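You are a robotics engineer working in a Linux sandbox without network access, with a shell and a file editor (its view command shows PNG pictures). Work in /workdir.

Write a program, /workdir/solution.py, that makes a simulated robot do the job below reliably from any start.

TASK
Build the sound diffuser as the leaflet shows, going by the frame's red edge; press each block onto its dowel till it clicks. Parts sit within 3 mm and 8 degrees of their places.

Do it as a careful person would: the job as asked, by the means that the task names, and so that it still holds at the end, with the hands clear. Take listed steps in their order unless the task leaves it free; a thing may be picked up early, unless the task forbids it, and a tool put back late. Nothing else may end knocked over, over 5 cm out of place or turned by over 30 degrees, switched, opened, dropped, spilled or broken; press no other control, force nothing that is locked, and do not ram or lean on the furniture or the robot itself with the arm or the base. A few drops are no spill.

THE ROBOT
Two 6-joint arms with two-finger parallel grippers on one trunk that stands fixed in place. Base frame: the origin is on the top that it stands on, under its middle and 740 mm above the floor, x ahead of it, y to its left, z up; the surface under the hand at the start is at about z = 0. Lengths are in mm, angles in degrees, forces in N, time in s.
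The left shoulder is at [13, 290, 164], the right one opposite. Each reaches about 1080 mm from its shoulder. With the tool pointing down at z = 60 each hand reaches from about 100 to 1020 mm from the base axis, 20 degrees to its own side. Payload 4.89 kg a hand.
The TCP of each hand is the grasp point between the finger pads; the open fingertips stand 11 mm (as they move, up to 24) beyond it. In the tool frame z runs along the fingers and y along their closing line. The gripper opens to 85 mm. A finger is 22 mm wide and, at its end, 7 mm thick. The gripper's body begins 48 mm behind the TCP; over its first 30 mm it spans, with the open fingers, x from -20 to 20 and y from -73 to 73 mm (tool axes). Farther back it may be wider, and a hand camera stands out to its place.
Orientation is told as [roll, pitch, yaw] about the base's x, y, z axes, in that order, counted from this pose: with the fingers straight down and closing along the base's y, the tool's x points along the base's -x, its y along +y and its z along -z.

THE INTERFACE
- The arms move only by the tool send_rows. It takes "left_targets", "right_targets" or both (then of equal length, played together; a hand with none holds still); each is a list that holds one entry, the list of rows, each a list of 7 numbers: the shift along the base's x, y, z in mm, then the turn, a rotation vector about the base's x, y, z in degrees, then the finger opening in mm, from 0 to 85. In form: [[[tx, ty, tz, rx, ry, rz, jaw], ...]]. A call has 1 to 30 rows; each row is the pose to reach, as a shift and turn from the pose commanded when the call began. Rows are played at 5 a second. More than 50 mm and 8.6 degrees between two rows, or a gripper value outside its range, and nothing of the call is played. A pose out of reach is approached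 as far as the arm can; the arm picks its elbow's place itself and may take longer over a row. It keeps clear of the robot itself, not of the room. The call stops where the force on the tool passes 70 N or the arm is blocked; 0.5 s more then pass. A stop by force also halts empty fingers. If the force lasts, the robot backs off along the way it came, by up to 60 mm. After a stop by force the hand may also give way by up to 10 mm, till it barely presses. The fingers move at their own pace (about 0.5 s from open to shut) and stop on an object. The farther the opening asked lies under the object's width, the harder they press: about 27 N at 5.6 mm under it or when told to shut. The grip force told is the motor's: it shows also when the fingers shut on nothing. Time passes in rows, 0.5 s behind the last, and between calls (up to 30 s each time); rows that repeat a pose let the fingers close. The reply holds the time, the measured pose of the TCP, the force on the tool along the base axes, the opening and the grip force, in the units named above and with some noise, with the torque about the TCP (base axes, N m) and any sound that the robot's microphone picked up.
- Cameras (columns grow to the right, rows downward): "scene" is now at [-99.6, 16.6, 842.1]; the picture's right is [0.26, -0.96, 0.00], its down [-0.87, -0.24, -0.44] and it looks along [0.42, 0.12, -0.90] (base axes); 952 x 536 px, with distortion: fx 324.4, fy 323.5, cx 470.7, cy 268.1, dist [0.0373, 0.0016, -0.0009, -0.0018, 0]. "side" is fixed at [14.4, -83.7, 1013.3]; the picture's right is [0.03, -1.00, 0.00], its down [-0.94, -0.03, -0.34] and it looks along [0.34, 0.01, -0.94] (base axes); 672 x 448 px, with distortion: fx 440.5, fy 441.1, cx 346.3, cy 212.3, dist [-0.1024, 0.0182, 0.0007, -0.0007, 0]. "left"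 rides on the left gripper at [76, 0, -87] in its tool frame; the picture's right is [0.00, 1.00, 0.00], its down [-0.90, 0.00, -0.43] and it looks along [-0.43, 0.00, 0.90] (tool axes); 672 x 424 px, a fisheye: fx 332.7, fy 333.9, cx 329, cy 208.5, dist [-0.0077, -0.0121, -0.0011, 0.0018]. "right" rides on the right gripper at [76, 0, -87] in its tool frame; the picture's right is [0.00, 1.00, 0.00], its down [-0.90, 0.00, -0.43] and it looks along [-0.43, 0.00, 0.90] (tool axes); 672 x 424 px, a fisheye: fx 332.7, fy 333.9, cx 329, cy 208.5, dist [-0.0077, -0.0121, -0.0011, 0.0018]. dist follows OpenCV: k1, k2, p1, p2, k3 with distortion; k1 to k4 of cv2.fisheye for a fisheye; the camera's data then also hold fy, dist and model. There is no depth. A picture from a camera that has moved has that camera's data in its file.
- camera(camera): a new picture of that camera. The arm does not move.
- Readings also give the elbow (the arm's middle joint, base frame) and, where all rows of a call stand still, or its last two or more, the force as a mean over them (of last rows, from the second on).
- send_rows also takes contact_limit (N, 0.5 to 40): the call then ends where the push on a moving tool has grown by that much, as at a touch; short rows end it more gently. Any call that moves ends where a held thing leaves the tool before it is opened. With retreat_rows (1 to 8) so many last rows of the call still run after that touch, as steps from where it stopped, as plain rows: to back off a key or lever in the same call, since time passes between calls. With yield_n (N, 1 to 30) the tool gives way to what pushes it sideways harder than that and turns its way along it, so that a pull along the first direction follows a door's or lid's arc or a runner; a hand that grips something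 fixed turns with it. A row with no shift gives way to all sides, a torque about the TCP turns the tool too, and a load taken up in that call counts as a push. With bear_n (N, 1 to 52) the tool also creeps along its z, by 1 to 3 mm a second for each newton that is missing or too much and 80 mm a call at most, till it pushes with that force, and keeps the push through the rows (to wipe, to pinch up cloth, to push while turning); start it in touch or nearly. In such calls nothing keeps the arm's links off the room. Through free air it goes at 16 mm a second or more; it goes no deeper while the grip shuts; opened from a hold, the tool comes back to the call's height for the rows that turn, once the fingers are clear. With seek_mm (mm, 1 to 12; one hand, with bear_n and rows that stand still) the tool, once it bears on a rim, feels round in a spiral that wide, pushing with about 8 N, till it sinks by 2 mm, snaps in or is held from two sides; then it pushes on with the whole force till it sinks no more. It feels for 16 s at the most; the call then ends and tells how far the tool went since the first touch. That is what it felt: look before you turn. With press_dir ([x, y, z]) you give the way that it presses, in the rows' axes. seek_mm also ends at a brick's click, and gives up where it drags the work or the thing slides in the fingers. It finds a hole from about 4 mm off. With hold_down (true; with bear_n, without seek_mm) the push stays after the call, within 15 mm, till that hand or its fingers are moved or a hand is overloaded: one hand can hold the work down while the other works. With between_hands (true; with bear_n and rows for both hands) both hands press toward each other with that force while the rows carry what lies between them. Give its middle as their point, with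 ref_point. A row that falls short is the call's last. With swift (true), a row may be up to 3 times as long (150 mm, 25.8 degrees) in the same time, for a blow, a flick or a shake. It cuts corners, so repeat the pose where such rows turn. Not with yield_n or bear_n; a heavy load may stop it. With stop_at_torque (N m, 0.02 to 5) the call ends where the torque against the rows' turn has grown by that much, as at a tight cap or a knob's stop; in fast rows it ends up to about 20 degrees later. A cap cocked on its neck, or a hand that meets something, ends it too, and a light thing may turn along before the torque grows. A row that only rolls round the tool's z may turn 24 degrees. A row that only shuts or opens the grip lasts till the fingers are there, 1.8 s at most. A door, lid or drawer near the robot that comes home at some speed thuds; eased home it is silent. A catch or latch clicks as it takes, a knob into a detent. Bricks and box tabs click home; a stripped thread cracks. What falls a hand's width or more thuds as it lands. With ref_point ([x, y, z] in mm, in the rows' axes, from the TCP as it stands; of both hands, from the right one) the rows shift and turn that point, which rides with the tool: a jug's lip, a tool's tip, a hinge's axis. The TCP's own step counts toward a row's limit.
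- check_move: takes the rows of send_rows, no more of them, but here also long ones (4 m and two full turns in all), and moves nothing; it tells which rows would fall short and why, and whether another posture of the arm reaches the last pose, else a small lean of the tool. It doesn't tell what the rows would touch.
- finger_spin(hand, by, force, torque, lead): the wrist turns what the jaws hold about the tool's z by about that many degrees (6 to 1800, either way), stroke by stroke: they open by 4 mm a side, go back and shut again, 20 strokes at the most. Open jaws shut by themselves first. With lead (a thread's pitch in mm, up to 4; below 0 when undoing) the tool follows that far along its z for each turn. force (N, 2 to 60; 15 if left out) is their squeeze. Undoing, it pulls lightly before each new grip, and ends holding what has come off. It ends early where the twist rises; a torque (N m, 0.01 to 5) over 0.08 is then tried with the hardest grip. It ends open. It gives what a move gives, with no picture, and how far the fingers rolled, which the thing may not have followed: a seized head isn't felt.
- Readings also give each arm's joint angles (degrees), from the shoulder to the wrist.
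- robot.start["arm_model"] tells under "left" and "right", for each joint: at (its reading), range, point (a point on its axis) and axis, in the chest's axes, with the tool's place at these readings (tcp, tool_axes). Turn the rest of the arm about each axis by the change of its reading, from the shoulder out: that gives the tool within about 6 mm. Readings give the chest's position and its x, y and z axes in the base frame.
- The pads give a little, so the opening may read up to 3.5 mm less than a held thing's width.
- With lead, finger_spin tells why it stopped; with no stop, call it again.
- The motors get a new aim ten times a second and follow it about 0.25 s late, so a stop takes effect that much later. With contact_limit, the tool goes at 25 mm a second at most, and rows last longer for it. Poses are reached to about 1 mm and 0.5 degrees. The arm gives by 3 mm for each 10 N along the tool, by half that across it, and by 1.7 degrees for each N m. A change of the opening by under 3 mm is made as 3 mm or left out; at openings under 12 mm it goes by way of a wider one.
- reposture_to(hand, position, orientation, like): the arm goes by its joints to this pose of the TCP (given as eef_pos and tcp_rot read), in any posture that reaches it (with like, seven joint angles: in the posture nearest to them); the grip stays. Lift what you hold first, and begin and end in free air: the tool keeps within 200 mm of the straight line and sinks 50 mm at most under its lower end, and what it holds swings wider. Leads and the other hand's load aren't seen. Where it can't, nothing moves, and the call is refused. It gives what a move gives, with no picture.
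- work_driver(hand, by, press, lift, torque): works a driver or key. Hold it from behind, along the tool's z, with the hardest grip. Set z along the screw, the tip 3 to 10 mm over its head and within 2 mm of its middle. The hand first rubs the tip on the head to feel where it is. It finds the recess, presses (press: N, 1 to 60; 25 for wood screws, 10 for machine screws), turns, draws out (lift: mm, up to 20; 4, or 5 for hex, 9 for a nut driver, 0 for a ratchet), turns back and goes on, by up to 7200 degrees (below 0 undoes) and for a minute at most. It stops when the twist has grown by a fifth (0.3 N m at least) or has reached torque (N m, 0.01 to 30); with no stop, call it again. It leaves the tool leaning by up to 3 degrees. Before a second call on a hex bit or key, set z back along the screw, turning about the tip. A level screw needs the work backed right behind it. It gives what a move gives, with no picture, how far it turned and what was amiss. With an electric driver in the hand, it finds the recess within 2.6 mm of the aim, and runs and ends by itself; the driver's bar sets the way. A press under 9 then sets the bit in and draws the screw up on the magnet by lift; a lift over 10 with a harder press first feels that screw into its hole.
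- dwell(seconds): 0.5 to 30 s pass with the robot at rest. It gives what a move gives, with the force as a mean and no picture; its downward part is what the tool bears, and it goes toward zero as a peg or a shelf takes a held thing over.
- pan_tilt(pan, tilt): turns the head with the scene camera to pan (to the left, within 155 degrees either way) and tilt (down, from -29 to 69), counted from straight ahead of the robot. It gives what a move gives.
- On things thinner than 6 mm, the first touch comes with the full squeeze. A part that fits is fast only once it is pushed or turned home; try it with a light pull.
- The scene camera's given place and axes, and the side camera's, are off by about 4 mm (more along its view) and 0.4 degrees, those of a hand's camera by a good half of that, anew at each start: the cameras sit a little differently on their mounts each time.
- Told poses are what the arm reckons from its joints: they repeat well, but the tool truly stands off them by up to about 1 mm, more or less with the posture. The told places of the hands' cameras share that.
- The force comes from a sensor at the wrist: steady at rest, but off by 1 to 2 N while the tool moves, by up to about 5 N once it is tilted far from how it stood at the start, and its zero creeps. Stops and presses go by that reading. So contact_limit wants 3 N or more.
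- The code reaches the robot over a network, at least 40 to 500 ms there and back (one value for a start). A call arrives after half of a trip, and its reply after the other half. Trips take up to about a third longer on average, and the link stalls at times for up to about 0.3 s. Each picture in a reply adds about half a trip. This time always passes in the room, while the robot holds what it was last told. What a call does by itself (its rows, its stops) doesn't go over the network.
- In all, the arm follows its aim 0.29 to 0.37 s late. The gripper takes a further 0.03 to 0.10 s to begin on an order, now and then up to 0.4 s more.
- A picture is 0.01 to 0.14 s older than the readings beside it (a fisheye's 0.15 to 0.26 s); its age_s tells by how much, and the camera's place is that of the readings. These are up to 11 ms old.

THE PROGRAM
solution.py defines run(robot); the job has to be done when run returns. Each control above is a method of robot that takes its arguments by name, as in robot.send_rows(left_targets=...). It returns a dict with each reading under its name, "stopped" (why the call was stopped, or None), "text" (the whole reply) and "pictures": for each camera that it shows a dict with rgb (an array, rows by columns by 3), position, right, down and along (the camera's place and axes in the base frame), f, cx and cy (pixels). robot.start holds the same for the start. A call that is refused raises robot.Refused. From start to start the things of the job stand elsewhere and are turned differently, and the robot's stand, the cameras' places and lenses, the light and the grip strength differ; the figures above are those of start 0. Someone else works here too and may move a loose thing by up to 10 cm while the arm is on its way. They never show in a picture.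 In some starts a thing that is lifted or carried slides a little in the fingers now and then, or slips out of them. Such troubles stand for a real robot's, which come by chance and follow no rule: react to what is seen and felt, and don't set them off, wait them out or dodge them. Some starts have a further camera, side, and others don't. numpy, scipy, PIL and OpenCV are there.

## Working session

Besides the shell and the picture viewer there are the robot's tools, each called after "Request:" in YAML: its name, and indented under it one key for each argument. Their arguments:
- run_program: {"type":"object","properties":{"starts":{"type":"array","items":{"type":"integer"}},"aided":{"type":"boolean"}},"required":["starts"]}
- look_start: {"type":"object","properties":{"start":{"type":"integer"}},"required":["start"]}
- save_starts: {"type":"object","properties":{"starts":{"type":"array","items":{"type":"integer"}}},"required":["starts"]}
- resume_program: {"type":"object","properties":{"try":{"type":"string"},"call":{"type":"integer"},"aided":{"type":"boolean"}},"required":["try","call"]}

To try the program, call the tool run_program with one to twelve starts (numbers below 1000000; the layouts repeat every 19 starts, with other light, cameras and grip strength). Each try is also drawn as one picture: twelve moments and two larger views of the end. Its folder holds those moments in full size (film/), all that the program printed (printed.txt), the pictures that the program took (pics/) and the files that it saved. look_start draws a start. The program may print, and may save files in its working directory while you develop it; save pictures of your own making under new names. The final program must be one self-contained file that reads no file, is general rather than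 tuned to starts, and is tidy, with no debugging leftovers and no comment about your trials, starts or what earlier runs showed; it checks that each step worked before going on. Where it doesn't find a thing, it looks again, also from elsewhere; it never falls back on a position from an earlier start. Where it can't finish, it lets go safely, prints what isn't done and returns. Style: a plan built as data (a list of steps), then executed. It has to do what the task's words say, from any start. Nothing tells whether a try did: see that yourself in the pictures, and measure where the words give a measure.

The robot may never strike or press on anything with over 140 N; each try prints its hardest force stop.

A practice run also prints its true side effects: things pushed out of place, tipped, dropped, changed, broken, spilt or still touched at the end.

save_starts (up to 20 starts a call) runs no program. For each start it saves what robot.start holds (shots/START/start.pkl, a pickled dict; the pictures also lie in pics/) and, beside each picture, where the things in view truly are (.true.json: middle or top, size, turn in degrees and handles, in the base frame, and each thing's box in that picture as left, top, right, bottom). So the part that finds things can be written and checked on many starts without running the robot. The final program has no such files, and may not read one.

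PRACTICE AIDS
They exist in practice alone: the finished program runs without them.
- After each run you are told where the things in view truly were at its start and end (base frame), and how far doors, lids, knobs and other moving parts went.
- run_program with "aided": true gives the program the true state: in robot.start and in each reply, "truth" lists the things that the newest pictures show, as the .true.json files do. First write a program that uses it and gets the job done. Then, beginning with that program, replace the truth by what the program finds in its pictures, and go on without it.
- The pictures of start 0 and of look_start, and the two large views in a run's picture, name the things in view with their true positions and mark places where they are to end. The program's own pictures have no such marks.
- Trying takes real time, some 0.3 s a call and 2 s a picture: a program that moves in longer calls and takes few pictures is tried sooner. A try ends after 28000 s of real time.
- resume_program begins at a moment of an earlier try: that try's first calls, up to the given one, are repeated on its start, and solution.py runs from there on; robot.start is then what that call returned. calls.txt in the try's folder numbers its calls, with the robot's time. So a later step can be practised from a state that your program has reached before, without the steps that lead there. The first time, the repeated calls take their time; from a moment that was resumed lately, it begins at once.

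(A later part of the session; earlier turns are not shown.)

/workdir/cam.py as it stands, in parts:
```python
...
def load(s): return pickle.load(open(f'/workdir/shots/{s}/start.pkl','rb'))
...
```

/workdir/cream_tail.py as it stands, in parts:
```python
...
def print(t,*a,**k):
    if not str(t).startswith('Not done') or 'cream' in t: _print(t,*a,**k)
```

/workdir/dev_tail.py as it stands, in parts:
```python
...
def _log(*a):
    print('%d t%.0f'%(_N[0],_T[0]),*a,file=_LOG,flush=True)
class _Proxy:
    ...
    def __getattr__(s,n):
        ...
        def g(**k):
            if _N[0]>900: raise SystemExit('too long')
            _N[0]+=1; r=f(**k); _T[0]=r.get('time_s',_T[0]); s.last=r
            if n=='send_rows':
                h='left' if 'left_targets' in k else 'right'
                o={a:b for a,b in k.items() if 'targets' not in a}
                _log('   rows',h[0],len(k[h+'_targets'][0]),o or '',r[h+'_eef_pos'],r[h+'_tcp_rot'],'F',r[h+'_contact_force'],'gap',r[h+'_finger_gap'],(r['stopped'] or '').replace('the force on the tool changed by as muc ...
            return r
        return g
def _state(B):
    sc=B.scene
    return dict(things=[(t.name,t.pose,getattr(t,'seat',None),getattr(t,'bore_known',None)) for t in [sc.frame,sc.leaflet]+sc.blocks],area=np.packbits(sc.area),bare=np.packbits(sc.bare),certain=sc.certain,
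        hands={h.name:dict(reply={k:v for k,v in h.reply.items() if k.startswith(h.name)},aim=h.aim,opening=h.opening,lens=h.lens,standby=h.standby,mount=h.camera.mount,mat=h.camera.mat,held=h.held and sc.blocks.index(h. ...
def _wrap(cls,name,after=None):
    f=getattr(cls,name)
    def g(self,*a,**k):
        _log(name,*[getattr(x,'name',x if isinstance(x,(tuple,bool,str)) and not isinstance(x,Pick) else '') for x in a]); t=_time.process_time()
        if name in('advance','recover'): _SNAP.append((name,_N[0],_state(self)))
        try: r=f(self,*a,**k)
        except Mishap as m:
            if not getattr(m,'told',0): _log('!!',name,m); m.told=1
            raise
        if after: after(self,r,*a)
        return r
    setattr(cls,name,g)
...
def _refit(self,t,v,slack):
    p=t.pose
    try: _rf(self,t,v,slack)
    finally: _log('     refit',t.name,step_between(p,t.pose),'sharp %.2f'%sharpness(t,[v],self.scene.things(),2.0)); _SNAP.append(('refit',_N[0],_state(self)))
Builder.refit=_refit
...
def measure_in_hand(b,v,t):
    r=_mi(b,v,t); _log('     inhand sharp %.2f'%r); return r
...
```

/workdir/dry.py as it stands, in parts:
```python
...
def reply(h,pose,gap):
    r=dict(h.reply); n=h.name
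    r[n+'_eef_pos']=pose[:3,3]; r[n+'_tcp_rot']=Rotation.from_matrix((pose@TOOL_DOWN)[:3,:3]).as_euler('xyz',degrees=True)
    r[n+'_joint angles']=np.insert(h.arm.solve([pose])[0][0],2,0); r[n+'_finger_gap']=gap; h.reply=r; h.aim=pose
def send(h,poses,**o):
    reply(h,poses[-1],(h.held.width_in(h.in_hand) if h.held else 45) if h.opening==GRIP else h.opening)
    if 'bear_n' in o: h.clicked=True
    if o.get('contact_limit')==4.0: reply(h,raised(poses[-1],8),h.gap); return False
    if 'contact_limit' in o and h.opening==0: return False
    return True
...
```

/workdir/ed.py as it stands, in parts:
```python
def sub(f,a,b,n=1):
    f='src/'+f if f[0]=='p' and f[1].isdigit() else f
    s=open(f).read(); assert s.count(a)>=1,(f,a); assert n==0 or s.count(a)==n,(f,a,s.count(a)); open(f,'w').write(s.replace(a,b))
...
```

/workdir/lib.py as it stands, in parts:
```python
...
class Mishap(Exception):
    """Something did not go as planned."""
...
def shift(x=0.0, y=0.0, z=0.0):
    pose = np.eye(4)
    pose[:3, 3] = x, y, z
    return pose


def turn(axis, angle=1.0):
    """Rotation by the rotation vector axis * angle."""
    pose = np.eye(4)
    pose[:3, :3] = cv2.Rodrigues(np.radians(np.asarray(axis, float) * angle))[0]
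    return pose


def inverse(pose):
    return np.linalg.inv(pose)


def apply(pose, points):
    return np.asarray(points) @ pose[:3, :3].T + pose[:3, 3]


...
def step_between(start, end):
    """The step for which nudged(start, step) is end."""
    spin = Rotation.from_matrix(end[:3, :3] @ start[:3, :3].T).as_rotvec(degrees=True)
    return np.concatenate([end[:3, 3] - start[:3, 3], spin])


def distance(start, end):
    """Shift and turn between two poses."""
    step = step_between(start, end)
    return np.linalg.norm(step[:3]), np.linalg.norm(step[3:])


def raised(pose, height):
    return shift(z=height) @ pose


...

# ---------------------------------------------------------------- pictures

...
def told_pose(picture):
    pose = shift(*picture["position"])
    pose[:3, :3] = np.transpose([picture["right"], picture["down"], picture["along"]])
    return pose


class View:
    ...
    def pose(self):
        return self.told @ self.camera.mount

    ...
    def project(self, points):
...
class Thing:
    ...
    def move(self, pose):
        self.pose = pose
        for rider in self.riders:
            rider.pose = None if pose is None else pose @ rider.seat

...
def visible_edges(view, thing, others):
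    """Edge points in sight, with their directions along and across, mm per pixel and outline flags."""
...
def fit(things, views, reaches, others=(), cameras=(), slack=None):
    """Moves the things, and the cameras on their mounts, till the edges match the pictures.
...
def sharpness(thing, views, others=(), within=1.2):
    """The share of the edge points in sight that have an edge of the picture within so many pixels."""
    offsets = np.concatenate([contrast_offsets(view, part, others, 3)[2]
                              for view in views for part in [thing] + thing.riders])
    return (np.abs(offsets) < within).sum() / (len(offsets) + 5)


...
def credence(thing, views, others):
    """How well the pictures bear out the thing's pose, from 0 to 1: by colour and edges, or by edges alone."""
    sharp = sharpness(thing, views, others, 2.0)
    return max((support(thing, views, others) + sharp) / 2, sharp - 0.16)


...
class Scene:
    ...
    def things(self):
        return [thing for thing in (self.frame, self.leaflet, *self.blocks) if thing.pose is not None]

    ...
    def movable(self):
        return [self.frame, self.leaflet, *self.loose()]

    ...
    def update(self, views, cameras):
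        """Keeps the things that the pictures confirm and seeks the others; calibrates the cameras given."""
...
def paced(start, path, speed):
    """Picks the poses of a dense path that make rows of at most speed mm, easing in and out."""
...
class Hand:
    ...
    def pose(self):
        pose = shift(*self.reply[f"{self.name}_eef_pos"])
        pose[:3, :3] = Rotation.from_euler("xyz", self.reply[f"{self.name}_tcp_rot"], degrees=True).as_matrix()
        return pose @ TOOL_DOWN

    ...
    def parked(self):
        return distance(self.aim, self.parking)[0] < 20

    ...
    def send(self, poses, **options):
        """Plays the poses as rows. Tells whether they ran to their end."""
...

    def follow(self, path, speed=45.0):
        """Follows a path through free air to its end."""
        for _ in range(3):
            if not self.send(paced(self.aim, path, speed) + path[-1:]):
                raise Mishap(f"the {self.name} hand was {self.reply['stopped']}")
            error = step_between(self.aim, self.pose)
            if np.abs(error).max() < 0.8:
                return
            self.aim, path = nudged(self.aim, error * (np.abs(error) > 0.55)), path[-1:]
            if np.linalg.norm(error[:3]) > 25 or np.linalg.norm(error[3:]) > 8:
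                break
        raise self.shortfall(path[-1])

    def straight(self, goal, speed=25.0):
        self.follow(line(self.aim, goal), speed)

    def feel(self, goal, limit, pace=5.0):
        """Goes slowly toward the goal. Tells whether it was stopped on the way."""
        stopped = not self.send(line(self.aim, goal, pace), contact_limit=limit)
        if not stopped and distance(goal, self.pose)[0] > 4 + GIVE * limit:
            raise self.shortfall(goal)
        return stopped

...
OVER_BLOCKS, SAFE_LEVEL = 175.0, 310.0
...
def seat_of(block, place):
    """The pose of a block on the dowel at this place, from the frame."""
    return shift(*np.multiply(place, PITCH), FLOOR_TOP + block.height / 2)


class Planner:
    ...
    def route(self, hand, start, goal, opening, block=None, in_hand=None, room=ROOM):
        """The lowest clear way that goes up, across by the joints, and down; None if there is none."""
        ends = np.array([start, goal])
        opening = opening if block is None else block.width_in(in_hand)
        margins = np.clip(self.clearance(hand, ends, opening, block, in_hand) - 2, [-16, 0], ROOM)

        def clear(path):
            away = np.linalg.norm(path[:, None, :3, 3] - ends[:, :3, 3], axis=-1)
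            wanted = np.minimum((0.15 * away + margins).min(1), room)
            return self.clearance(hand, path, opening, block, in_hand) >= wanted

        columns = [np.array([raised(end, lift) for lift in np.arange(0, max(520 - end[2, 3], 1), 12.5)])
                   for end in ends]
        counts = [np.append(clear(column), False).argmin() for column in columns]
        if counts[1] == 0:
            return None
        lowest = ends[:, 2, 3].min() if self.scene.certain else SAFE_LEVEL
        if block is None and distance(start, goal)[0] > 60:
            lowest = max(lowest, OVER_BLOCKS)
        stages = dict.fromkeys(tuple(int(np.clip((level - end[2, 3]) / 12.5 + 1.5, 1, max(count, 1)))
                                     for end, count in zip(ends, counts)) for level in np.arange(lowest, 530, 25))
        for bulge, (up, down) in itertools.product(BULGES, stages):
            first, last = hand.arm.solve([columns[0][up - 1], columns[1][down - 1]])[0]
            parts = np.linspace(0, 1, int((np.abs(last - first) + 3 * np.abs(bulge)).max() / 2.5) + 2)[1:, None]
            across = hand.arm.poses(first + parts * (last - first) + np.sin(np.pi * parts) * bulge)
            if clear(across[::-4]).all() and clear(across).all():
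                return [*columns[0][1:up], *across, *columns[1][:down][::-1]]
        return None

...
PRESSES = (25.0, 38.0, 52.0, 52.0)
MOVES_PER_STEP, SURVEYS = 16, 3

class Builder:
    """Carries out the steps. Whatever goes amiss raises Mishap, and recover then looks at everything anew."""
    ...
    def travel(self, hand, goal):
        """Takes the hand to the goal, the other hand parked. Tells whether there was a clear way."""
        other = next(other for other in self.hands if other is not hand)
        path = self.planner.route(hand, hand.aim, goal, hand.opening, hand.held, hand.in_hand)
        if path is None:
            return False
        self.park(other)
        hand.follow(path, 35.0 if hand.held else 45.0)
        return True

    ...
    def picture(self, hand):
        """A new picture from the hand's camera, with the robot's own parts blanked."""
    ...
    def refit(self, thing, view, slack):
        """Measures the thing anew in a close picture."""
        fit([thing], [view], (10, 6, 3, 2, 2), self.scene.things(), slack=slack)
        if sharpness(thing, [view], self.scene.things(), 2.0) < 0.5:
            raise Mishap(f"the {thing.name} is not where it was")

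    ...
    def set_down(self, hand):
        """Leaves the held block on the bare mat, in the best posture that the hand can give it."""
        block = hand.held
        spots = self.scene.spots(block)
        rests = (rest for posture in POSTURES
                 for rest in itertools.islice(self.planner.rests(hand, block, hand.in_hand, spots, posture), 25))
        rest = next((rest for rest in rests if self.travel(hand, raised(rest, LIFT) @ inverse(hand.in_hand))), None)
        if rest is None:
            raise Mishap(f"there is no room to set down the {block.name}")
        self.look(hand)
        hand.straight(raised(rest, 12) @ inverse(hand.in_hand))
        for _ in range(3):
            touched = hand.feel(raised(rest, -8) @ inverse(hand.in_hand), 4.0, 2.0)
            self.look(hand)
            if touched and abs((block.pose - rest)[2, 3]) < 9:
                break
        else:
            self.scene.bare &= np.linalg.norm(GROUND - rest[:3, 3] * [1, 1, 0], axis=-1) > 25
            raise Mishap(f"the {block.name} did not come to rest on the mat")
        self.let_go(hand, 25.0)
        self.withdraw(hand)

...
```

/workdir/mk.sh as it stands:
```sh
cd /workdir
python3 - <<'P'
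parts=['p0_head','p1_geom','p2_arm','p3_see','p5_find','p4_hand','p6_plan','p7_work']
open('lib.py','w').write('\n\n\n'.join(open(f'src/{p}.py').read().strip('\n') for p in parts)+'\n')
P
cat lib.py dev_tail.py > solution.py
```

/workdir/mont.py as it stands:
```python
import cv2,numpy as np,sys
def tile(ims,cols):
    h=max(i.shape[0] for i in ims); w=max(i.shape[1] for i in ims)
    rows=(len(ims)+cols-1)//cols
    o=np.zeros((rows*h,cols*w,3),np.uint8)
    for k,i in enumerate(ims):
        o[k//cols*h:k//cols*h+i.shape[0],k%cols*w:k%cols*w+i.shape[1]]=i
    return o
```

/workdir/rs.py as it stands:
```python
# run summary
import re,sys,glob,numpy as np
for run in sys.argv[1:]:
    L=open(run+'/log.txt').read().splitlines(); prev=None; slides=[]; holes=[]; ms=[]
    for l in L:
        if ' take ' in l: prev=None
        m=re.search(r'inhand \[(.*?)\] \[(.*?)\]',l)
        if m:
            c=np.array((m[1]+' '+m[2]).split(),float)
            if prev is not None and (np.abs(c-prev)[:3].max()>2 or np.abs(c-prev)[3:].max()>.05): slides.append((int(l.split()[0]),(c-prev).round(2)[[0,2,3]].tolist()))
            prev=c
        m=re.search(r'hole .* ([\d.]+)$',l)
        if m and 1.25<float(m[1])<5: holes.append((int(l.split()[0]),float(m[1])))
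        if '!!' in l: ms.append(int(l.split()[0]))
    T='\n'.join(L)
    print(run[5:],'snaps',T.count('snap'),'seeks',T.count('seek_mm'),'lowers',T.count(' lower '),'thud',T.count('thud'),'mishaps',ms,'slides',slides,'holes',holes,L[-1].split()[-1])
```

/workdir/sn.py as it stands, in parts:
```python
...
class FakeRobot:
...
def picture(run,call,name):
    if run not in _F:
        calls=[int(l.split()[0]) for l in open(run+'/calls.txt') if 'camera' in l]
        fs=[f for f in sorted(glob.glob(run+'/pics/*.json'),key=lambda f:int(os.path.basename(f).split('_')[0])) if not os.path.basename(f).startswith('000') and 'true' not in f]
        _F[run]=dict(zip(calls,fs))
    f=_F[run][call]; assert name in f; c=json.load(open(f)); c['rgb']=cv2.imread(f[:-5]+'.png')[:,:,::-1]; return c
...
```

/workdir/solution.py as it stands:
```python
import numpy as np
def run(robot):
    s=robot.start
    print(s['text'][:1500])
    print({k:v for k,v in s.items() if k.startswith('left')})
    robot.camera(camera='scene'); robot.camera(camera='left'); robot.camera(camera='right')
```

View /workdir/v/a.png

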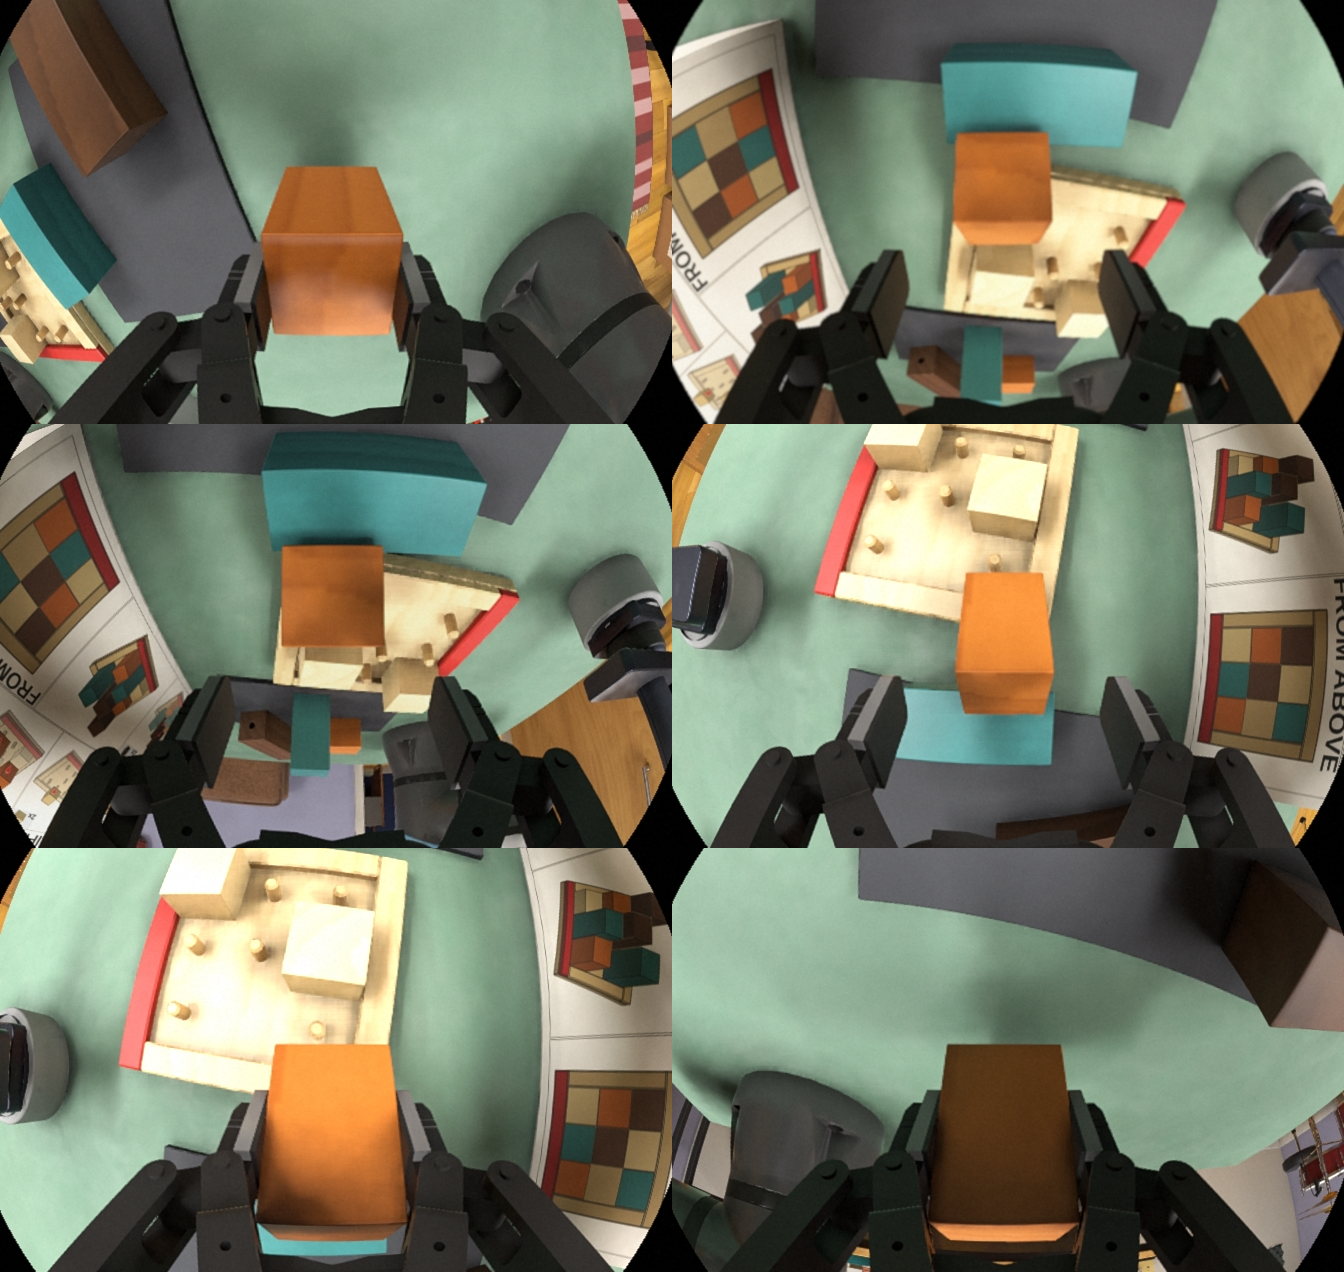

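```bash
cd /workdir && cat t21.py | head -30; cat > t37.py <<'E'
# offline replay of surveys from a run without snapshots
from sn import *
from dry import reply
import lib
run='runs/025_start116'
fs=[f for f in sorted(glob.glob(run+'/pics/*.json'),key=lambda f:int(os.path.basename(f).split('_')[0])) if not os.path.basename(f).startswith('000') and 'true' not in f]
num=lambda f:int(os.path.basename(f).split('_')[0])
r=FakeRobot(); r.start=dict(cam.load(116%19)); B=Builder(r); sc=B.scene
def view(f):
    c=json.load(open(f)); c['rgb']=cv2.imread(f[:-5]+'.png')[:,:,::-1]
    h=next(h for h in B.hands if h.name in f[-12:])
    for g in B.hands: reply(g,g.parking,85)
    reply(h,told_pose(c)@inverse(h.lens),85); r.camera=lambda camera:{'pictures':{camera:c}}
    return B.picture(h)
def views(a,b): return [view(f) for f in fs if a<=num(f)<=b]
def show():
    for t in sc.movable(): print('   ',t.name,None if t.pose is None else (t.pose[:3,3].round(),t.pose[:3,2].round(2)))
sc.update([view(f) for f in fs[:12]],[h.camera for h in B.hands])
for b,p in zip(sc.blocks[:2],((1,0),(-1,1))): b.seat=seat_of(b,p); sc.frame.riders.append(b)
sc.frame.move(sc.frame.pose)
V=views(183,216); print(len(V)); sc.update(V,[]); show()
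o=min((b for b in sc.blocks if b.colour=='orange'),key=lambda b:b.pose[1,3]); p0=o.pose
print('cred',credence(o,V,sc.things()))
ims=[]
def draw(v):
    im=np.ascontiguousarray(v.rgb[:,:,::-1].astype(np.uint8))
    for u in v.project(visible_edges(v,o,sc.things())[0]): cv2.circle(im,tuple(np.rint(u).astype(int).tolist()),1,(255,0,0),-1)
    ims.append(im)
for n in (219,253,287):
    v=views(n,n)[0]; o.pose=p0; draw(v); s0=sharpness(o,[v],sc.things(),2.0)
    fit([o],[v],(10,6,3,2,2),sc.things(),slack=[4]*6); print(n,s0,step_between(p0,o.pose).round(1),sharpness(o,[v],sc.things(),2.0)); draw(v)
from mont import tile
cv2.imwrite('v/a.png',tile(ims,2))
E
python3 t37.py
```

```text
from sn import *
import sys
ims=[]
for a in sys.argv[1:]:
    run,call=a.split(':'); run=glob.glob('runs/'+run)[0]; S=snaps(run); i=[k for k,s in enumerate(S) if s[0]=='picture' and s[1]<=int(call)][-1]
    v,B,h=view_at(run,S[i])
    if h.held:
        h.held.pose=h.pose@h.in_hand; print('%.2f'%measure_in_hand(h.held,v,h.pose),(inverse(h.pose)@h.held.pose)[:3,3])
    ims.append(draw(v,B.scene.things()))
if len(ims)%2: ims.append(ims[0]*0)
cv2.imwrite('v/b.png',np.vstack([np.hstack(ims[i:i+2]) for i in range(0,len(ims),2)]))
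12
    frame (array([222.,  94.,  -0.]), array([ 0., -0.,  1.]))
    leaflet (array([438., 108.,   0.]), array([ 0., -0.,  1.]))
    orange block (array([230., 339.,  31.]), array([-1.  , -0.05,  0.  ]))
    orange block (array([277., -11.,  61.]), array([ 0.09, -0.82,  0.56]))
    teal block (array([264., -63.,  30.]), array([1. , 0.1, 0. ]))
    teal block (array([274., 256.,  56.]), array([ 0.  , -0.01,  1.  ]))
    brown block (array([ 353., -157.,   30.]), array([0.98, 0.21, 0.  ]))
    brown block (array([327., 364.,  30.]), array([-0.44,  0.9 ,  0.  ]))
cred 0.8948776633202863
219 0.8867924528301887 [ 0.  -0.5 -0.1 -0.4  0.   0.2] 0.8846153846153846
253 0.3902439024390244 [-0.5  0.  -1.6  0.8 -0.6 -0.3] 0.6097560975609756
287 0.9210526315789473 [-0.5 -0.2 -0.9  0.  -0.3  0.2] 0.9342105263157895
```

View /workdir/v/a.png

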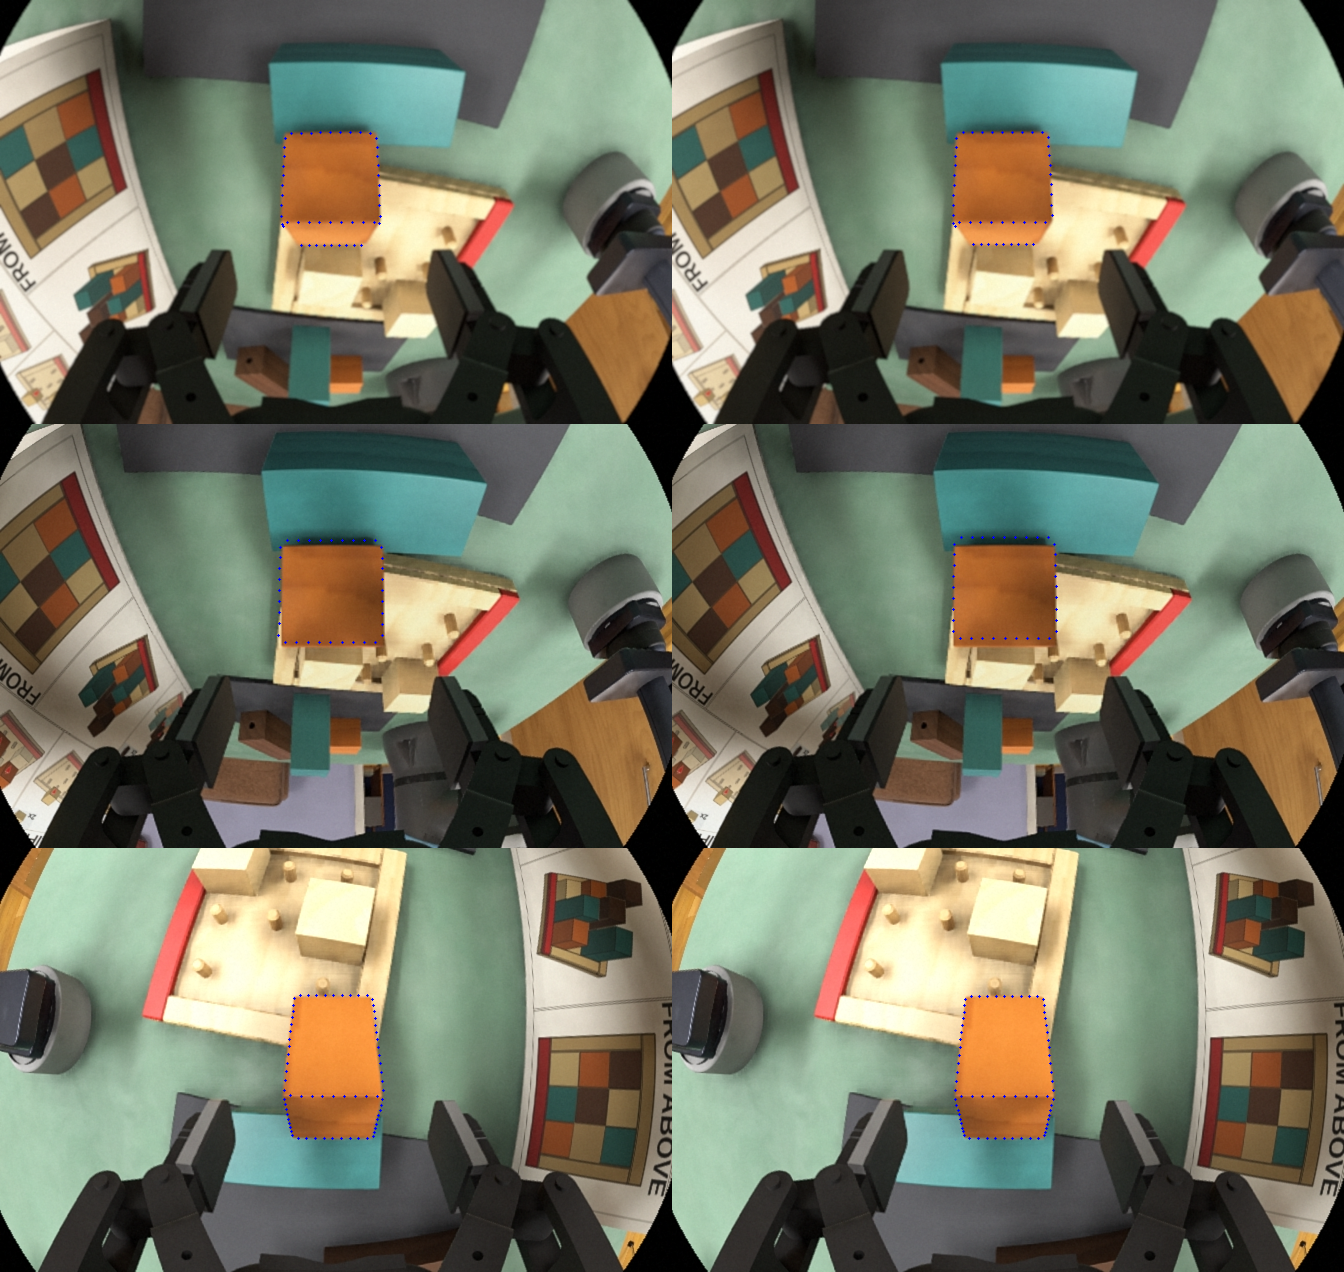

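```bash
cd /workdir && sed '/^V=views(183,216)/,$d' t37.py > t38.py && cat >> t38.py <<'E'
V=views(183,216); V2=views(220,251); P=[b.pose for b in sc.blocks]; v=views(219,219)[0]; v2=views(253,253)[0]
for seed in range(6):
    lib.RANDOM=np.random.default_rng(seed+1)
    for b,p in zip(sc.blocks,P): b.pose=p
    o=min((b for b in sc.blocks if b.colour=='orange'),key=lambda b:b.pose[1,3]); o.pose=shift(272+3*seed,-40+10*seed,80)@turn(Z,15*seed)
    for W,w in ((V,v),(V2,v2)):
        sc.update(W,[]); c=credence(o,W,sc.things()); p0=o.pose
        fit([o],[w],(10,6,3,2,2),sc.things(),slack=[4]*6); print(seed,p0[:3,3].round(),p0[:3,2].round(2),'cred %.2f'%c,'close %.2f'%sharpness(o,[w],sc.things(),2.0))
E
python3 t38.py
```

```text
0 [277. -11.  61.] [ 0.1  -0.82  0.56] cred 0.90 close 0.90
0 [277. -11.  61.] [ 0.1  -0.82  0.56] cred 0.88 close 0.88
1 [277. -11.  61.] [ 0.1  -0.82  0.56] cred 0.89 close 0.88
1 [277. -11.  61.] [ 0.1  -0.82  0.56] cred 0.88 close 0.88
2 [277. -11.  61.] [ 0.1  -0.82  0.56] cred 0.90 close 0.88
2 [277. -11.  61.] [ 0.1  -0.82  0.56] cred 0.88 close 0.87
3 [277. -11.  61.] [ 0.09 -0.82  0.56] cred 0.89 close 0.90
3 [277. -11.  61.] [ 0.1  -0.82  0.56] cred 0.88 close 0.88
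4 [277. -11.  61.] [ 0.1  -0.82  0.56] cred 0.90 close 0.88
4 [277. -11.  61.] [ 0.1  -0.82  0.56] cred 0.88 close 0.87
5 [277. -11.  61.] [ 0.09 -0.82  0.56] cred 0.89 close 0.88
5 [277. -11.  61.] [ 0.1  -0.82  0.56] cred 0.88 close 0.84
```

```bash
cd /workdir && sed '/^V=views(183,216)/,$d' t37.py > t39.py && cat >> t39.py <<'E'
for n in (182,219,253,287):
    v=views(n,n)[0]; h=next(h for h in B.hands if h.camera is v.camera); p=h.pose
    print(n,h.name,'tcp',p[:3,3].round(),'z',p[:3,2].round(2),'x',p[:3,0].round(2),'ahead',apply(p,[0,0,70]).round())
E
python3 t39.py; sed -n 146,152p runs/025_start116/calls.txt;  sed -n 178,184p runs/025_start116/calls.txt
```

```text
182 left tcp [ 215. -263.  104.] z [ 0.01 -0.01 -1.  ] x [ 0.94 -0.34  0.01] ahead [ 216. -264.   34.]
219 right tcp [279. -32. 140.] z [-0.03  0.26 -0.96] x [ 0.1  -0.96 -0.26] ahead [277. -14.  73.]
253 left tcp [281. -39. 138.] z [-0.06  0.5  -0.87] x [ 0.09 -0.86 -0.5 ] ahead [277.  -4.  77.]
287 left tcp [279. -41. 136.] z [-0.06  0.5  -0.86] x [-0.1   0.86  0.51] ahead [275.  -5.  75.]
146 419.4 s camera
147 425.8 s send_rows
148 428.6 s send_rows
149 430.3 s send_rows
150 432.9 s send_rows
151 436.8 s send_rows
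152 437.1 s camera
178 514.9 s send_rows
179 517.7 s send_rows
180 518.1 s camera
181 521.2 s send_rows
182 526.7 s send_rows
183 529.3 s send_rows
184 529.6 s camera
```

```bash
cd /workdir && sed '/^V=views(183,216)/,$d' t37.py > t40.py && cat >> t40.py <<'E'
V=views(183,216); v=views(219,219)[0]; v2=views(253,253)[0]; v3=views(287,287)[0]; sc.update(V,[])
o=min((b for b in sc.blocks if b.colour=='orange'),key=lambda b:b.pose[1,3]); rng=np.random.default_rng(0)
for k in range(60):
    o.pose=shift(*(np.array([277,-15,78])+rng.normal(size=3)*[6,14,12]))@turn(Z,rng.normal(5,8))
    fit([o],V,(6,3,2),sc.things()); c=credence(o,V,sc.things())
    if c>=CREDIBLE:
        fit([o],V,(4,3,3,2,2),sc.things()); p0=o.pose; s=[]
        for w in (v,v2,v3): o.pose=p0; fit([o],[w],(10,6,3,2,2),sc.things(),slack=[4]*6); s.append(round(sharpness(o,[w],sc.things(),2.0),2))
        print(p0[:3,3].round(),p0[:3,2].round(2),'cred %.2f'%c,s)
E
python3 t40.py
```

```text
(no output)
```

```bash
cd /workdir && sh mk.sh && cmp lib.py v/solution_v1.py && echo same
```

```text
same
```

Request:
run_program:
  starts: [116]

```text
start 116: the program ran to its end; ended at 1510 s after 593 calls; force stops 0; side effects: none; picture: runs/027_start116/film.png
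truly, at the start (base frame, mm): diffuser frame middle [222.0, 94.0, 18.0], turned -95.0 degrees; cream diffuser block middle [136.0, 263.0, 26.0], turned 74.0 degrees; cream diffuser block middle [145.0, -71.0, 25.0], turned 85.0 degrees; orange diffuser block middle [231.0, 339.0, 31.0], turned 13.0 degrees; orange diffuser block middle [153.0, -200.0, 31.0], turned -120.0 degrees; teal diffuser block middle [274.0, 255.0, 56.0], turned -89.0 degrees; teal diffuser block middle [263.0, -59.0, 31.0], turned 136.0 degrees; brown diffuser block middle [327.0, 363.0, 31.0], turned 101.0 degrees; brown diffuser block middle [352.0, -157.0, 31.0], turned -175.0 degrees; diffuser leaflet middle [532.0, 107.0, 133.0], turned -90.0 degrees; second block board middle [279.0, -130.0, 4.0], turned -94.0 degrees
truly, at the end (base frame, mm): diffuser frame middle [223.0, 94.0, 18.0], turned -95.0 degrees; cream diffuser block middle [269.0, 90.0, 35.0], turned -5.0 degrees; cream diffuser block middle [181.0, 144.0, 35.0], turned 85.0 degrees; orange diffuser block middle [173.0, 52.0, 49.0], turned -5.0 degrees; orange diffuser block middle [227.0, 140.0, 49.0], turned -5.0 degrees; teal diffuser block middle [265.0, 44.0, 63.0], turned -95.0 degrees; teal diffuser block middle [177.0, 98.0, 63.0], turned -95.0 degrees; brown diffuser block middle [273.0, 136.0, 77.0], turned 85.0 degrees; brown diffuser block middle [223.0, 94.0, 77.0], turned 85.0 degrees
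The orange block for (0, 1): the left hand was stopped in row 6 (left hand): the held thing left the tool; the commanded pose is now the measured one.
The orange block for (-1, -1): the left hand was stopped in row 6 (left hand): the held thing left the tool; the commanded pose is now the measured one.
The orange block for (-1, -1): the orange block has moved.
The orange block for (-1, -1): the left hand was stopped in row 13 (left hand): the held thing left the tool; the commanded pose is now the measured one.
The orange block for (-1, -1): the left hand was stopped in row 8 (left hand): the held thing left the tool; the commanded pose is now the measured one.
The orange block for (-1, -1): the left hand was stopped in row 15 (left hand): the held thing left the tool; the commanded pose is now the measured one.
```

```bash
cd /workdir && python3 rs.py runs/027_start116; grep -n -E "advance|!!|orange block \[|refit orange" runs/027_start116/log.txt | cut -c1-150 | sed -n 1,75p
```

```text
027_start116 snaps 8 seeks 2 lowers 8 thud 3 mishaps [92, 233, 267, 320, 360, 414] slides [(42, [-0.21, 3.07, -0.01]), (206, [-0.61, 5.97, -0.01]), (454, [-0.42, 5.24, 0.01]), (469, [-0.09, 3.68, 0.0])] holes [(462, 1.82)] 100
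27:32 t87      orange block [230.38 339.11  30.69] [1.   0.04 0.  ]
28:32 t87      orange block [ 152.44 -200.19   30.74] [-0.48 -0.88  0.01]
33:32 t87 advance Step(colour='cream', place=(1, 0))
59:47 t128 advance Step(colour='cream', place=(-1, 1))
86:62 t161 advance Step(colour='cream', place=(-1, 1))
112:77 t195 advance Step(colour='cream', place=(-1, 1))
118:81 t204 advance Step(colour='orange', place=(0, 1))
123:83 t208      refit orange block [-1.13 -1.09 -0.3  -0.92  0.5  -0.02] sharp 0.88
129:85 t214      refit orange block [ 0.29 -1.52  0.16 -0.91  0.28 -0.12] sharp 0.90
135:88 t241      refit orange block [-0.2   1.18 -1.14  0.78 -0.53  0.37] sharp 0.93
140:92 t252 !! take the left hand was stopped in row 6 (left hand): the held thing left the tool; the commanded pose is now the measured one
163:122 t329      orange block [230.44 338.87  31.02] [ 1.    0.04 -0.  ]
164:122 t329      orange block [ 156.47 -205.43   30.16] [0.52 0.83 0.18]
169:122 t329 advance Step(colour='orange', place=(0, 1))
175:124 t336      refit orange block [-0.04 -1.13 -0.5  -0.16  0.05  0.06] sharp 0.93
180:126 t348      refit orange block [ 0.33  0.7   0.1  -0.    0.09  0.08] sharp 0.93
200:138 t372 advance Step(colour='orange', place=(0, 1))
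207:141 t382      refit orange block [-0.67  1.64 -0.3   0.93  0.04 -0.07] sharp 0.93
228:154 t411 advance Step(colour='orange', place=(0, 1))
232:156 t417      refit orange block [ 0.31  0.28 -1.46  0.    0.02  0.17] sharp 0.93
257:172 t452 advance Step(colour='orange', place=(0, 1))
264:177 t463 advance Step(colour='orange', place=(-1, -1))
277:182 t479 advance Step(colour='orange', place=(-1, -1))
303:196 t509 advance Step(colour='orange', place=(-1, -1))
331:211 t551 advance Step(colour='orange', place=(-1, -1))
337:214 t561      refit orange block [ 0.7  -0.31 -1.32 -1.13 -0.7   0.08] sharp 0.91
358:227 t592 advance Step(colour='orange', place=(-1, -1))
362:229 t595      refit orange block [-0.15  0.17 -2.98 -0.02 -0.45  0.13] sharp 0.93
368:233 t605 !! take the left hand was stopped in row 6 (left hand): the held thing left the tool; the commanded pose is now the measured one
390:262 t680      orange block [285.98 542.08  33.89] [-0.   -0.02  1.  ]
395:262 t680 advance Step(colour='orange', place=(-1, -1))
402:267 t699 !! look the orange block has moved
423:295 t770      orange block [242.14 498.27  34.56] [ 0.01 -0.02  1.  ]
428:295 t770 advance Step(colour='orange', place=(-1, -1))
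436:300 t792      refit orange block [-1.5  -0.77 -1.25 -0.64 -0.69  0.14] sharp 0.93
457:312 t816 advance Step(colour='orange', place=(-1, -1))
461:314 t819      refit orange block [ 0.27 -0.2  -1.42  0.43  0.16  0.17] sharp 0.92
472:320 t834 !! mount the left hand was stopped in row 13 (left hand): the held thing left the tool; the commanded pose is now the measured one
494:349 t905      orange block [353.53 480.16  34.74] [-0.   -0.02  1.  ]
499:349 t905 advance Step(colour='orange', place=(-1, -1))
506:354 t924      refit orange block [-0.28  0.74 -1.41 -1.04 -0.36  0.18] sharp 0.93
517:360 t938 !! mount the left hand was stopped in row 8 (left hand): the held thing left the tool; the commanded pose is now the measured one
539:389 t1008      orange block [357.41 454.99  34.93] [-0.01 -0.01  1.  ]
544:389 t1008 advance Step(colour='orange', place=(-1, -1))
552:394 t1038      refit orange block [-1.24 -0.24 -2.34 -0.76 -0.05  0.48] sharp 0.92
573:406 t1064 advance Step(colour='orange', place=(-1, -1))
577:408 t1068      refit orange block [-1.36 -1.1  -1.22  0.1  -0.1   0.21] sharp 0.93
588:414 t1084 !! mount the left hand was stopped in row 15 (left hand): the held thing left the tool; the commanded pose is now the measured one
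610:443 t1154      orange block [341.42 521.32  34.08] [-0.01 -0.02  1.  ]
615:443 t1154 advance Step(colour='orange', place=(-1, -1))
621:447 t1170      refit orange block [ 0.67 -0.31 -1.19 -1.08  0.32 -0.02] sharp 0.93
643:460 t1202 advance Step(colour='teal', place=(1, -1))
670:476 t1238 advance Step(colour='teal', place=(1, -1))
676:480 t1248 advance Step(colour='teal', place=(-1, 0))
708:497 t1292 advance Step(colour='teal', place=(-1, 0))
740:518 t1344 advance Step(colour='teal', place=(-1, 0))
746:522 t1353 advance Step(colour='brown', place=(1, 1))
778:543 t1398 advance Step(colour='brown', place=(0, 0))
812:562 t1443 advance Step(colour='brown', place=(0, 0))
848:587 t1495 advance Step(colour='brown', place=(0, 0))
```

```bash
cd /workdir && python3 - <<'E'
from ed import *
f='src/p4_hand.py'
sub(f,'''    def follow(self, path, speed=45.0):
        """Follows a path through free air to its end."""
        for _ in range(3):
            if not self.send(paced(self.aim, path, speed) + path[-1:]):''','''    def follow(self, path, speed=45.0, **options):
        """Follows a path through free air to its end."""
        for _ in range(3):
            if not self.send(paced(self.aim, path, speed) + path[-1:], **options):''')
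f='src/p6_plan.py'
sub(f,'''        """The lowest clear way that goes up, across by the joints, and down; None if there is none."""
''','''        """The lowest clear way that goes up, across by the joints, and down; None if there is none.

        A block goes across high enough to hang from the fingers by its whole length.
        """
''')
sub(f,'''        if block is None and distance(start, goal)[0] > 60:
            lowest = max(lowest, OVER_BLOCKS)
''','''        if block is not None:
            lowest = max(lowest, block.height + 25)
        elif distance(start, goal)[0] > 60:
            lowest = max(lowest, OVER_BLOCKS)
''')
f='src/p7_work.py'
sub(f,'''        """Takes the hand to the goal, the other hand parked. Tells whether there was a clear way."""
''','''        """Takes the hand to the goal, the other hand parked. Tells whether there was a clear way.

        Things may move meanwhile and a held block may slide, so the last descent is slow and ends at a touch.
        """
''')
sub(f,'''        hand.follow(path, 35.0 if hand.held else 45.0)
''','''        descent = []
        while len(path) > 1 and path[-1][2, 3] < OVER_BLOCKS and np.allclose(path[-2][:2], goal[:2], atol=0.01):
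            descent.insert(0, path.pop())
        hand.follow(path, 35.0 if hand.held else 45.0)
        if descent:
            hand.follow(descent, 5.0, contact_limit=8.0)
''')
sub(f,'''        hand.straight(raised(rest, 12) @ inverse(hand.in_hand))
        for _ in range(3):
            touched = hand.feel(raised(rest, -8) @ inverse(hand.in_hand), 4.0, 2.0)
''','''        for _ in range(3):
            goal = rest @ inverse(hand.in_hand)
            touched = hand.feel(raised(goal, 12), 8.0) or hand.feel(raised(goal, -8), 4.0, 2.0)
''')
sub(f,'''        """Measures the thing anew in a close picture."""''','''        """Measures the thing anew in a close picture. A block that does not match it has to be sought afresh."""''')
sub(f,'''            raise Mishap(f"the {thing.name} is not where it was")''','''            if isinstance(thing, Block):
                thing.move(None)
            raise Mishap(f"the {thing.name} is not where it was")''')
sub(f,"MOVES_PER_STEP, SURVEYS = 16, 3","MOVES_PER_STEP, SURVEYS = 28, 3")
sub('dev_tail.py',"""    finally: _log('     refit',t.name,step_between(p,t.pose),'sharp %.2f'%sharpness(t,[v],self.scene.things(),2.0)); _SNAP""","""    finally: _log('     refit',t.name,*(() if t.pose is None else (step_between(p,t.pose),'sharp %.2f'%sharpness(t,[v],self.scene.things(),2.0)))); _SNAP""")
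sub('dev_tail.py',"_N[0]>900","_N[0]>1500")
sub('dry.py',"if 'contact_limit' in o and h.opening==0: return False","if o.get('contact_limit')==6.0 and h.opening==0: return False")
E
sh mk.sh; awk 'length>120 {print FILENAME": "FNR": "length}' lib.py; time sh all4.sh dry.py; cat mkdrop.sh drop_tail.py
```

```text
0 True Cr Cr or^ Ol ol_ ol^ Ol Tl tl^ Tl Bl bl^ Bl 14
1 True Cr Cr ol^ Or or_ or^ Or Tr tr_ tr^ Tr bl^ Bl br^ Bl 20
2 True Cr cr^ Cr or^ Ol bl^ tr^ ol^ Ol Tl tr^ Tl Bl bl^ Bl 12
3 True Cl Cl or_ or^ Or ol^ Or Tr Tr bl^ Bl br^ Br 13
4 True cr^ Cr Cr ol^ Ol bl^ tr^ or_ or^ Or Tr tl^ Tl Bl bl^ Bl 22
5 True Cr Cr or_ or^ Ol or^ Or Tr tr^ Tr Br br^ Bl 21
6 True Cr Cr ol^ Ol ol^ Ol Tl tl^ Tl bl_ bl^ Bl bl^ Bl 15
7 True Cr Cl or^ Or or^ Or Tr tr^ Tr br^ Br br^ Bl 15
8 True Cl cr^ Cr or_ or^ Or or^ Or Tr tr^ Tr br^ Br br^ Bl 26
9 True Cr cl^ Cl ol_ ol^ Ol ol_ ol^ Ol Tl tl^ Tl bl^ Bl br^ Br 14
10 True Cr Cr or_ or^ Or or_ or^ Or Tr tr^ Tr bl^ Bl bl^ Bl 50
11 True Cr Cl ol^ Ol ol^ Ol Tl tl^ Tr br^ Br br^ Br 13
12 True Cr Cr or^ Or or_ or^ Ol Tl tl^ Tl bl^ Br bl^ Bl 18
13 True Cr Cr or^ Or or_ or^ Or Tr tr^ Tr bl^ Bl bl^ Bl 11
14 True Cr Cr or_ or^ Or or_ or^ Or Tr tr^ Tr br^ Br br^ Bl 21
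15 True Cr Cr ol^ Ol ol^ Ol Tl tl^ Tl br^ Br br^ Bl 17
16 True cl^ Cl Cl ol^ Ol ol_ ol^ Ol Tl tl^ Tl br^ Br br^ Br 13
17 True Cr cr^ Cr or^ Or or^ Or Tr tl^ Tr Br br^ Br 14
18 True Cr Cl ol^ Ol ol_ ol^ Ol Tl tl^ Tl bl^ Bl bl^ Bl 11
cd /workdir; sh mk.sh; sed -i 's/_N\[0\]>900/_N[0]>1300/' solution.py; echo "DROP_P=$1; DROP_AT=($2,$3)" >> solution.py; cat drop_tail.py >> solution.py

_rng=np.random.default_rng(); _dropped=set(); _fo=Hand.follow; _in_mount=[0]
def _follow(self,path,speed=45.0):
    b=self.held
    if b is not None and _in_mount[0] and len(path)>12 and id(b) not in _dropped and _rng.random()<DROP_P:
        _dropped.add(id(b))
        d=np.array([np.linalg.norm(p[:2,3]-path[-1][:2,3]) for p in path]); want=_rng.uniform(*DROP_AT)
        k=max(int(np.argmax(d<=want)),3); rows=paced(self.aim,path[:k],speed)
        self.send(rows[:-2] or rows); self.opening=56.; self.send(rows[-2:]+rows[-1:]); self.set_jaw(GRIP)
        _log('DROP',b.name,self.pose[:3,3]); raise Mishap('forced drop')
    _in_mount[0]=0
    return _fo(self,path,speed)
Hand.follow=_follow
_mo=Builder.mount
def _mount(self,hand,place):
    _in_mount[0]=1
    try: return _mo(self,hand,place)
    finally: _in_mount[0]=0
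Builder.mount=_mount
real	2m54.000s
user	5m39.231s
sys	0m1.805s
```

```bash
cd /workdir && cat mkres.py
```

```text
# solution.py that takes up a dev snapshot: python3 mkres.py run call [kind]
import sys,os,pickle,base64,zlib
os.system('sh mk.sh')
S=pickle.load(open(sys.argv[1]+'/snap.pkl','rb')); s=[s for s in S if s[1]==int(sys.argv[2]) and s[0] in('advance','recover')][0]
open('solution.py','a').write('''
import base64,zlib
_ST=_pickle.loads(zlib.decompress(base64.b64decode(%r)))
_bi=Builder.__init__
def _init(B,robot):
    robot.start=dict(robot.start); pics={n:dict(position=[0,0,0],right=X,down=Y,along=Z) for n in('left','right')}; robot.start['pictures']=pics
    for k,v in _pickle.loads(zlib.decompress(base64.b64decode(%r))).items(): robot.start.setdefault(k,v)
    _bi(B,robot); sc=B.scene; B.calibrated=True
    for t,(n,p,seat,bk) in zip([sc.frame,sc.leaflet]+sc.blocks,_ST['things']):
        t.pose=p
        if isinstance(t,Block):
            t.seat=seat; t.bore_known=bk
            if seat is not None: sc.frame.riders.append(t); t.pressed=t.clicked=True
    for k in('area','bare'): setattr(sc,k,np.unpackbits(_ST[k])[:sc.area.size].reshape(sc.area.shape).astype(bool))
    sc.certain=_ST['certain']
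    for h in B.hands:
        d=_ST['hands'][h.name]; h.aim=d['aim']; h.opening=d['opening']; h.lens=d['lens']; h.standby=d['standby']; h.camera.mount=d['mount']; h.camera.mat=d['mat']
        h.held=None if d['held'] is None else sc.blocks[d['held']]; h.in_hand=d['in_hand']
Builder.__init__=_init
_co=Builder.carry_out
Builder.carry_out=lambda B,st: True if B.rider_at(st.place) else _co(B,st)
'''%(base64.b64encode(zlib.compress(pickle.dumps(s[2]))),base64.b64encode(zlib.compress(pickle.dumps({k:v for k,v in pickle.load(open('shots/%d/start.pkl'%(int(sys.argv[1].split('start')[1])%19),'rb')).items() if k in('arm_model','chest position')})))))
```

```bash
cd /workdir && sed '/^for b,p in zip(sc.blocks/,$d' t37.py | sed 's/025_start116/025_start114/; s/116%19/114%19/' > t41.py && cat >> t41.py <<'E'
last=max((b for b in sc.blocks if b.colour=='brown'),key=lambda b:b.pose[1,3]); rest=[b for b in sc.blocks if b is not last]
for b,st in zip(rest,PLAN): b.seat=seat_of(b,st.place); sc.frame.riders.append(b)
sc.frame.move(sc.frame.pose); h=B.hands[1]
v=views(352,352)[0]; last.pose=raised(last.pose,35); print(measure_in_hand(last,v,h.pose))
if (inverse(h.pose)@last.pose)[0,2]<0: last.pose=last.pose@turn(X,180)
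h.held=last; h.in_hand=inverse(h.pose)@last.pose; last.bore_known=True; print(h.in_hand.round(2))
v=views(364,364)[0]
c=json.load(open('runs/026_start114/pics/356_left.json')); h.aim=raised(told_pose(c)@inverse(h.lens),220-105.8); h.opening=GRIP
last.pose=h.aim@h.in_hand; B.hands[0].aim=B.hands[0].parking; sc.certain=False
for g in B.hands: g.standby=PARKED
src=open('dev_tail.py').read(); exec(src[src.index('def _state'):src.index('def _wrap')])
os.makedirs('v/x_start114',exist_ok=True); pickle.dump([('recover',309,_state(B))],open('v/x_start114/snap.pkl','wb'))
E
python3 t41.py && python3 mkres.py v/x_start114 309 && cat >> solution.py <<'E'
_i2=Builder.__init__
def _init2(B,robot):
    _i2(B,robot)
    for h in B.hands: h.aim=h.pose
Builder.__init__=_init2
E
```

```text
0.7857142857142857
[[ 0.26  0.01  0.97 19.43]
 [-0.   -1.    0.01 -0.26]
 [ 0.97 -0.   -0.26  8.6 ]
 [ 0.    0.    0.    1.  ]]
```

Request:
resume_program:
  try: "025_start114"
  call: 309

```text
start 114: the program ran to its end; ended at 900 s after 83 calls; force stops 0; side effects: none; picture: runs/028_start114/film.png
truly, at the start (base frame, mm): diffuser frame middle [325.0, 40.0, 18.0], turned -98.0 degrees; cream diffuser block middle [234.0, 213.0, 28.0], turned -99.0 degrees; cream diffuser block middle [242.0, -132.0, 28.0], turned -95.0 degrees; orange diffuser block middle [233.0, 311.0, 31.0], turned 4.0 degrees; orange diffuser block middle [394.0, -143.0, 31.0], turned 33.0 degrees; teal diffuser block middle [327.0, 212.0, 56.0], turned -87.0 degrees; teal diffuser block middle [319.0, -198.0, 31.0], turned -100.0 degrees; brown diffuser block middle [370.0, 294.0, 31.0], turned 120.0 degrees; brown diffuser block middle [400.0, -218.0, 70.0], turned -94.0 degrees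; diffuser leaflet middle [580.0, 55.0, 133.0], turned -89.0 degrees
truly, at the end (base frame, mm): diffuser frame middle [325.0, 40.0, 18.0], turned -99.0 degrees; cream diffuser block middle [370.0, 33.0, 35.0], turned -99.0 degrees; cream diffuser block middle [286.0, 92.0, 35.0], turned 81.0 degrees; orange diffuser block middle [272.0, 1.0, 49.0], turned 81.0 degrees; orange diffuser block middle [332.0, 85.0, 49.0], turned -9.0 degrees; teal diffuser block middle [363.0, -13.0, 63.0], turned -99.0 degrees; teal diffuser block middle [279.0, 47.0, 63.0], turned 171.0 degrees; brown diffuser block middle [325.0, 40.0, 77.0], turned -10.0 degrees; brown diffuser block middle [378.0, 78.0, 77.0], turned 82.0 degrees
```

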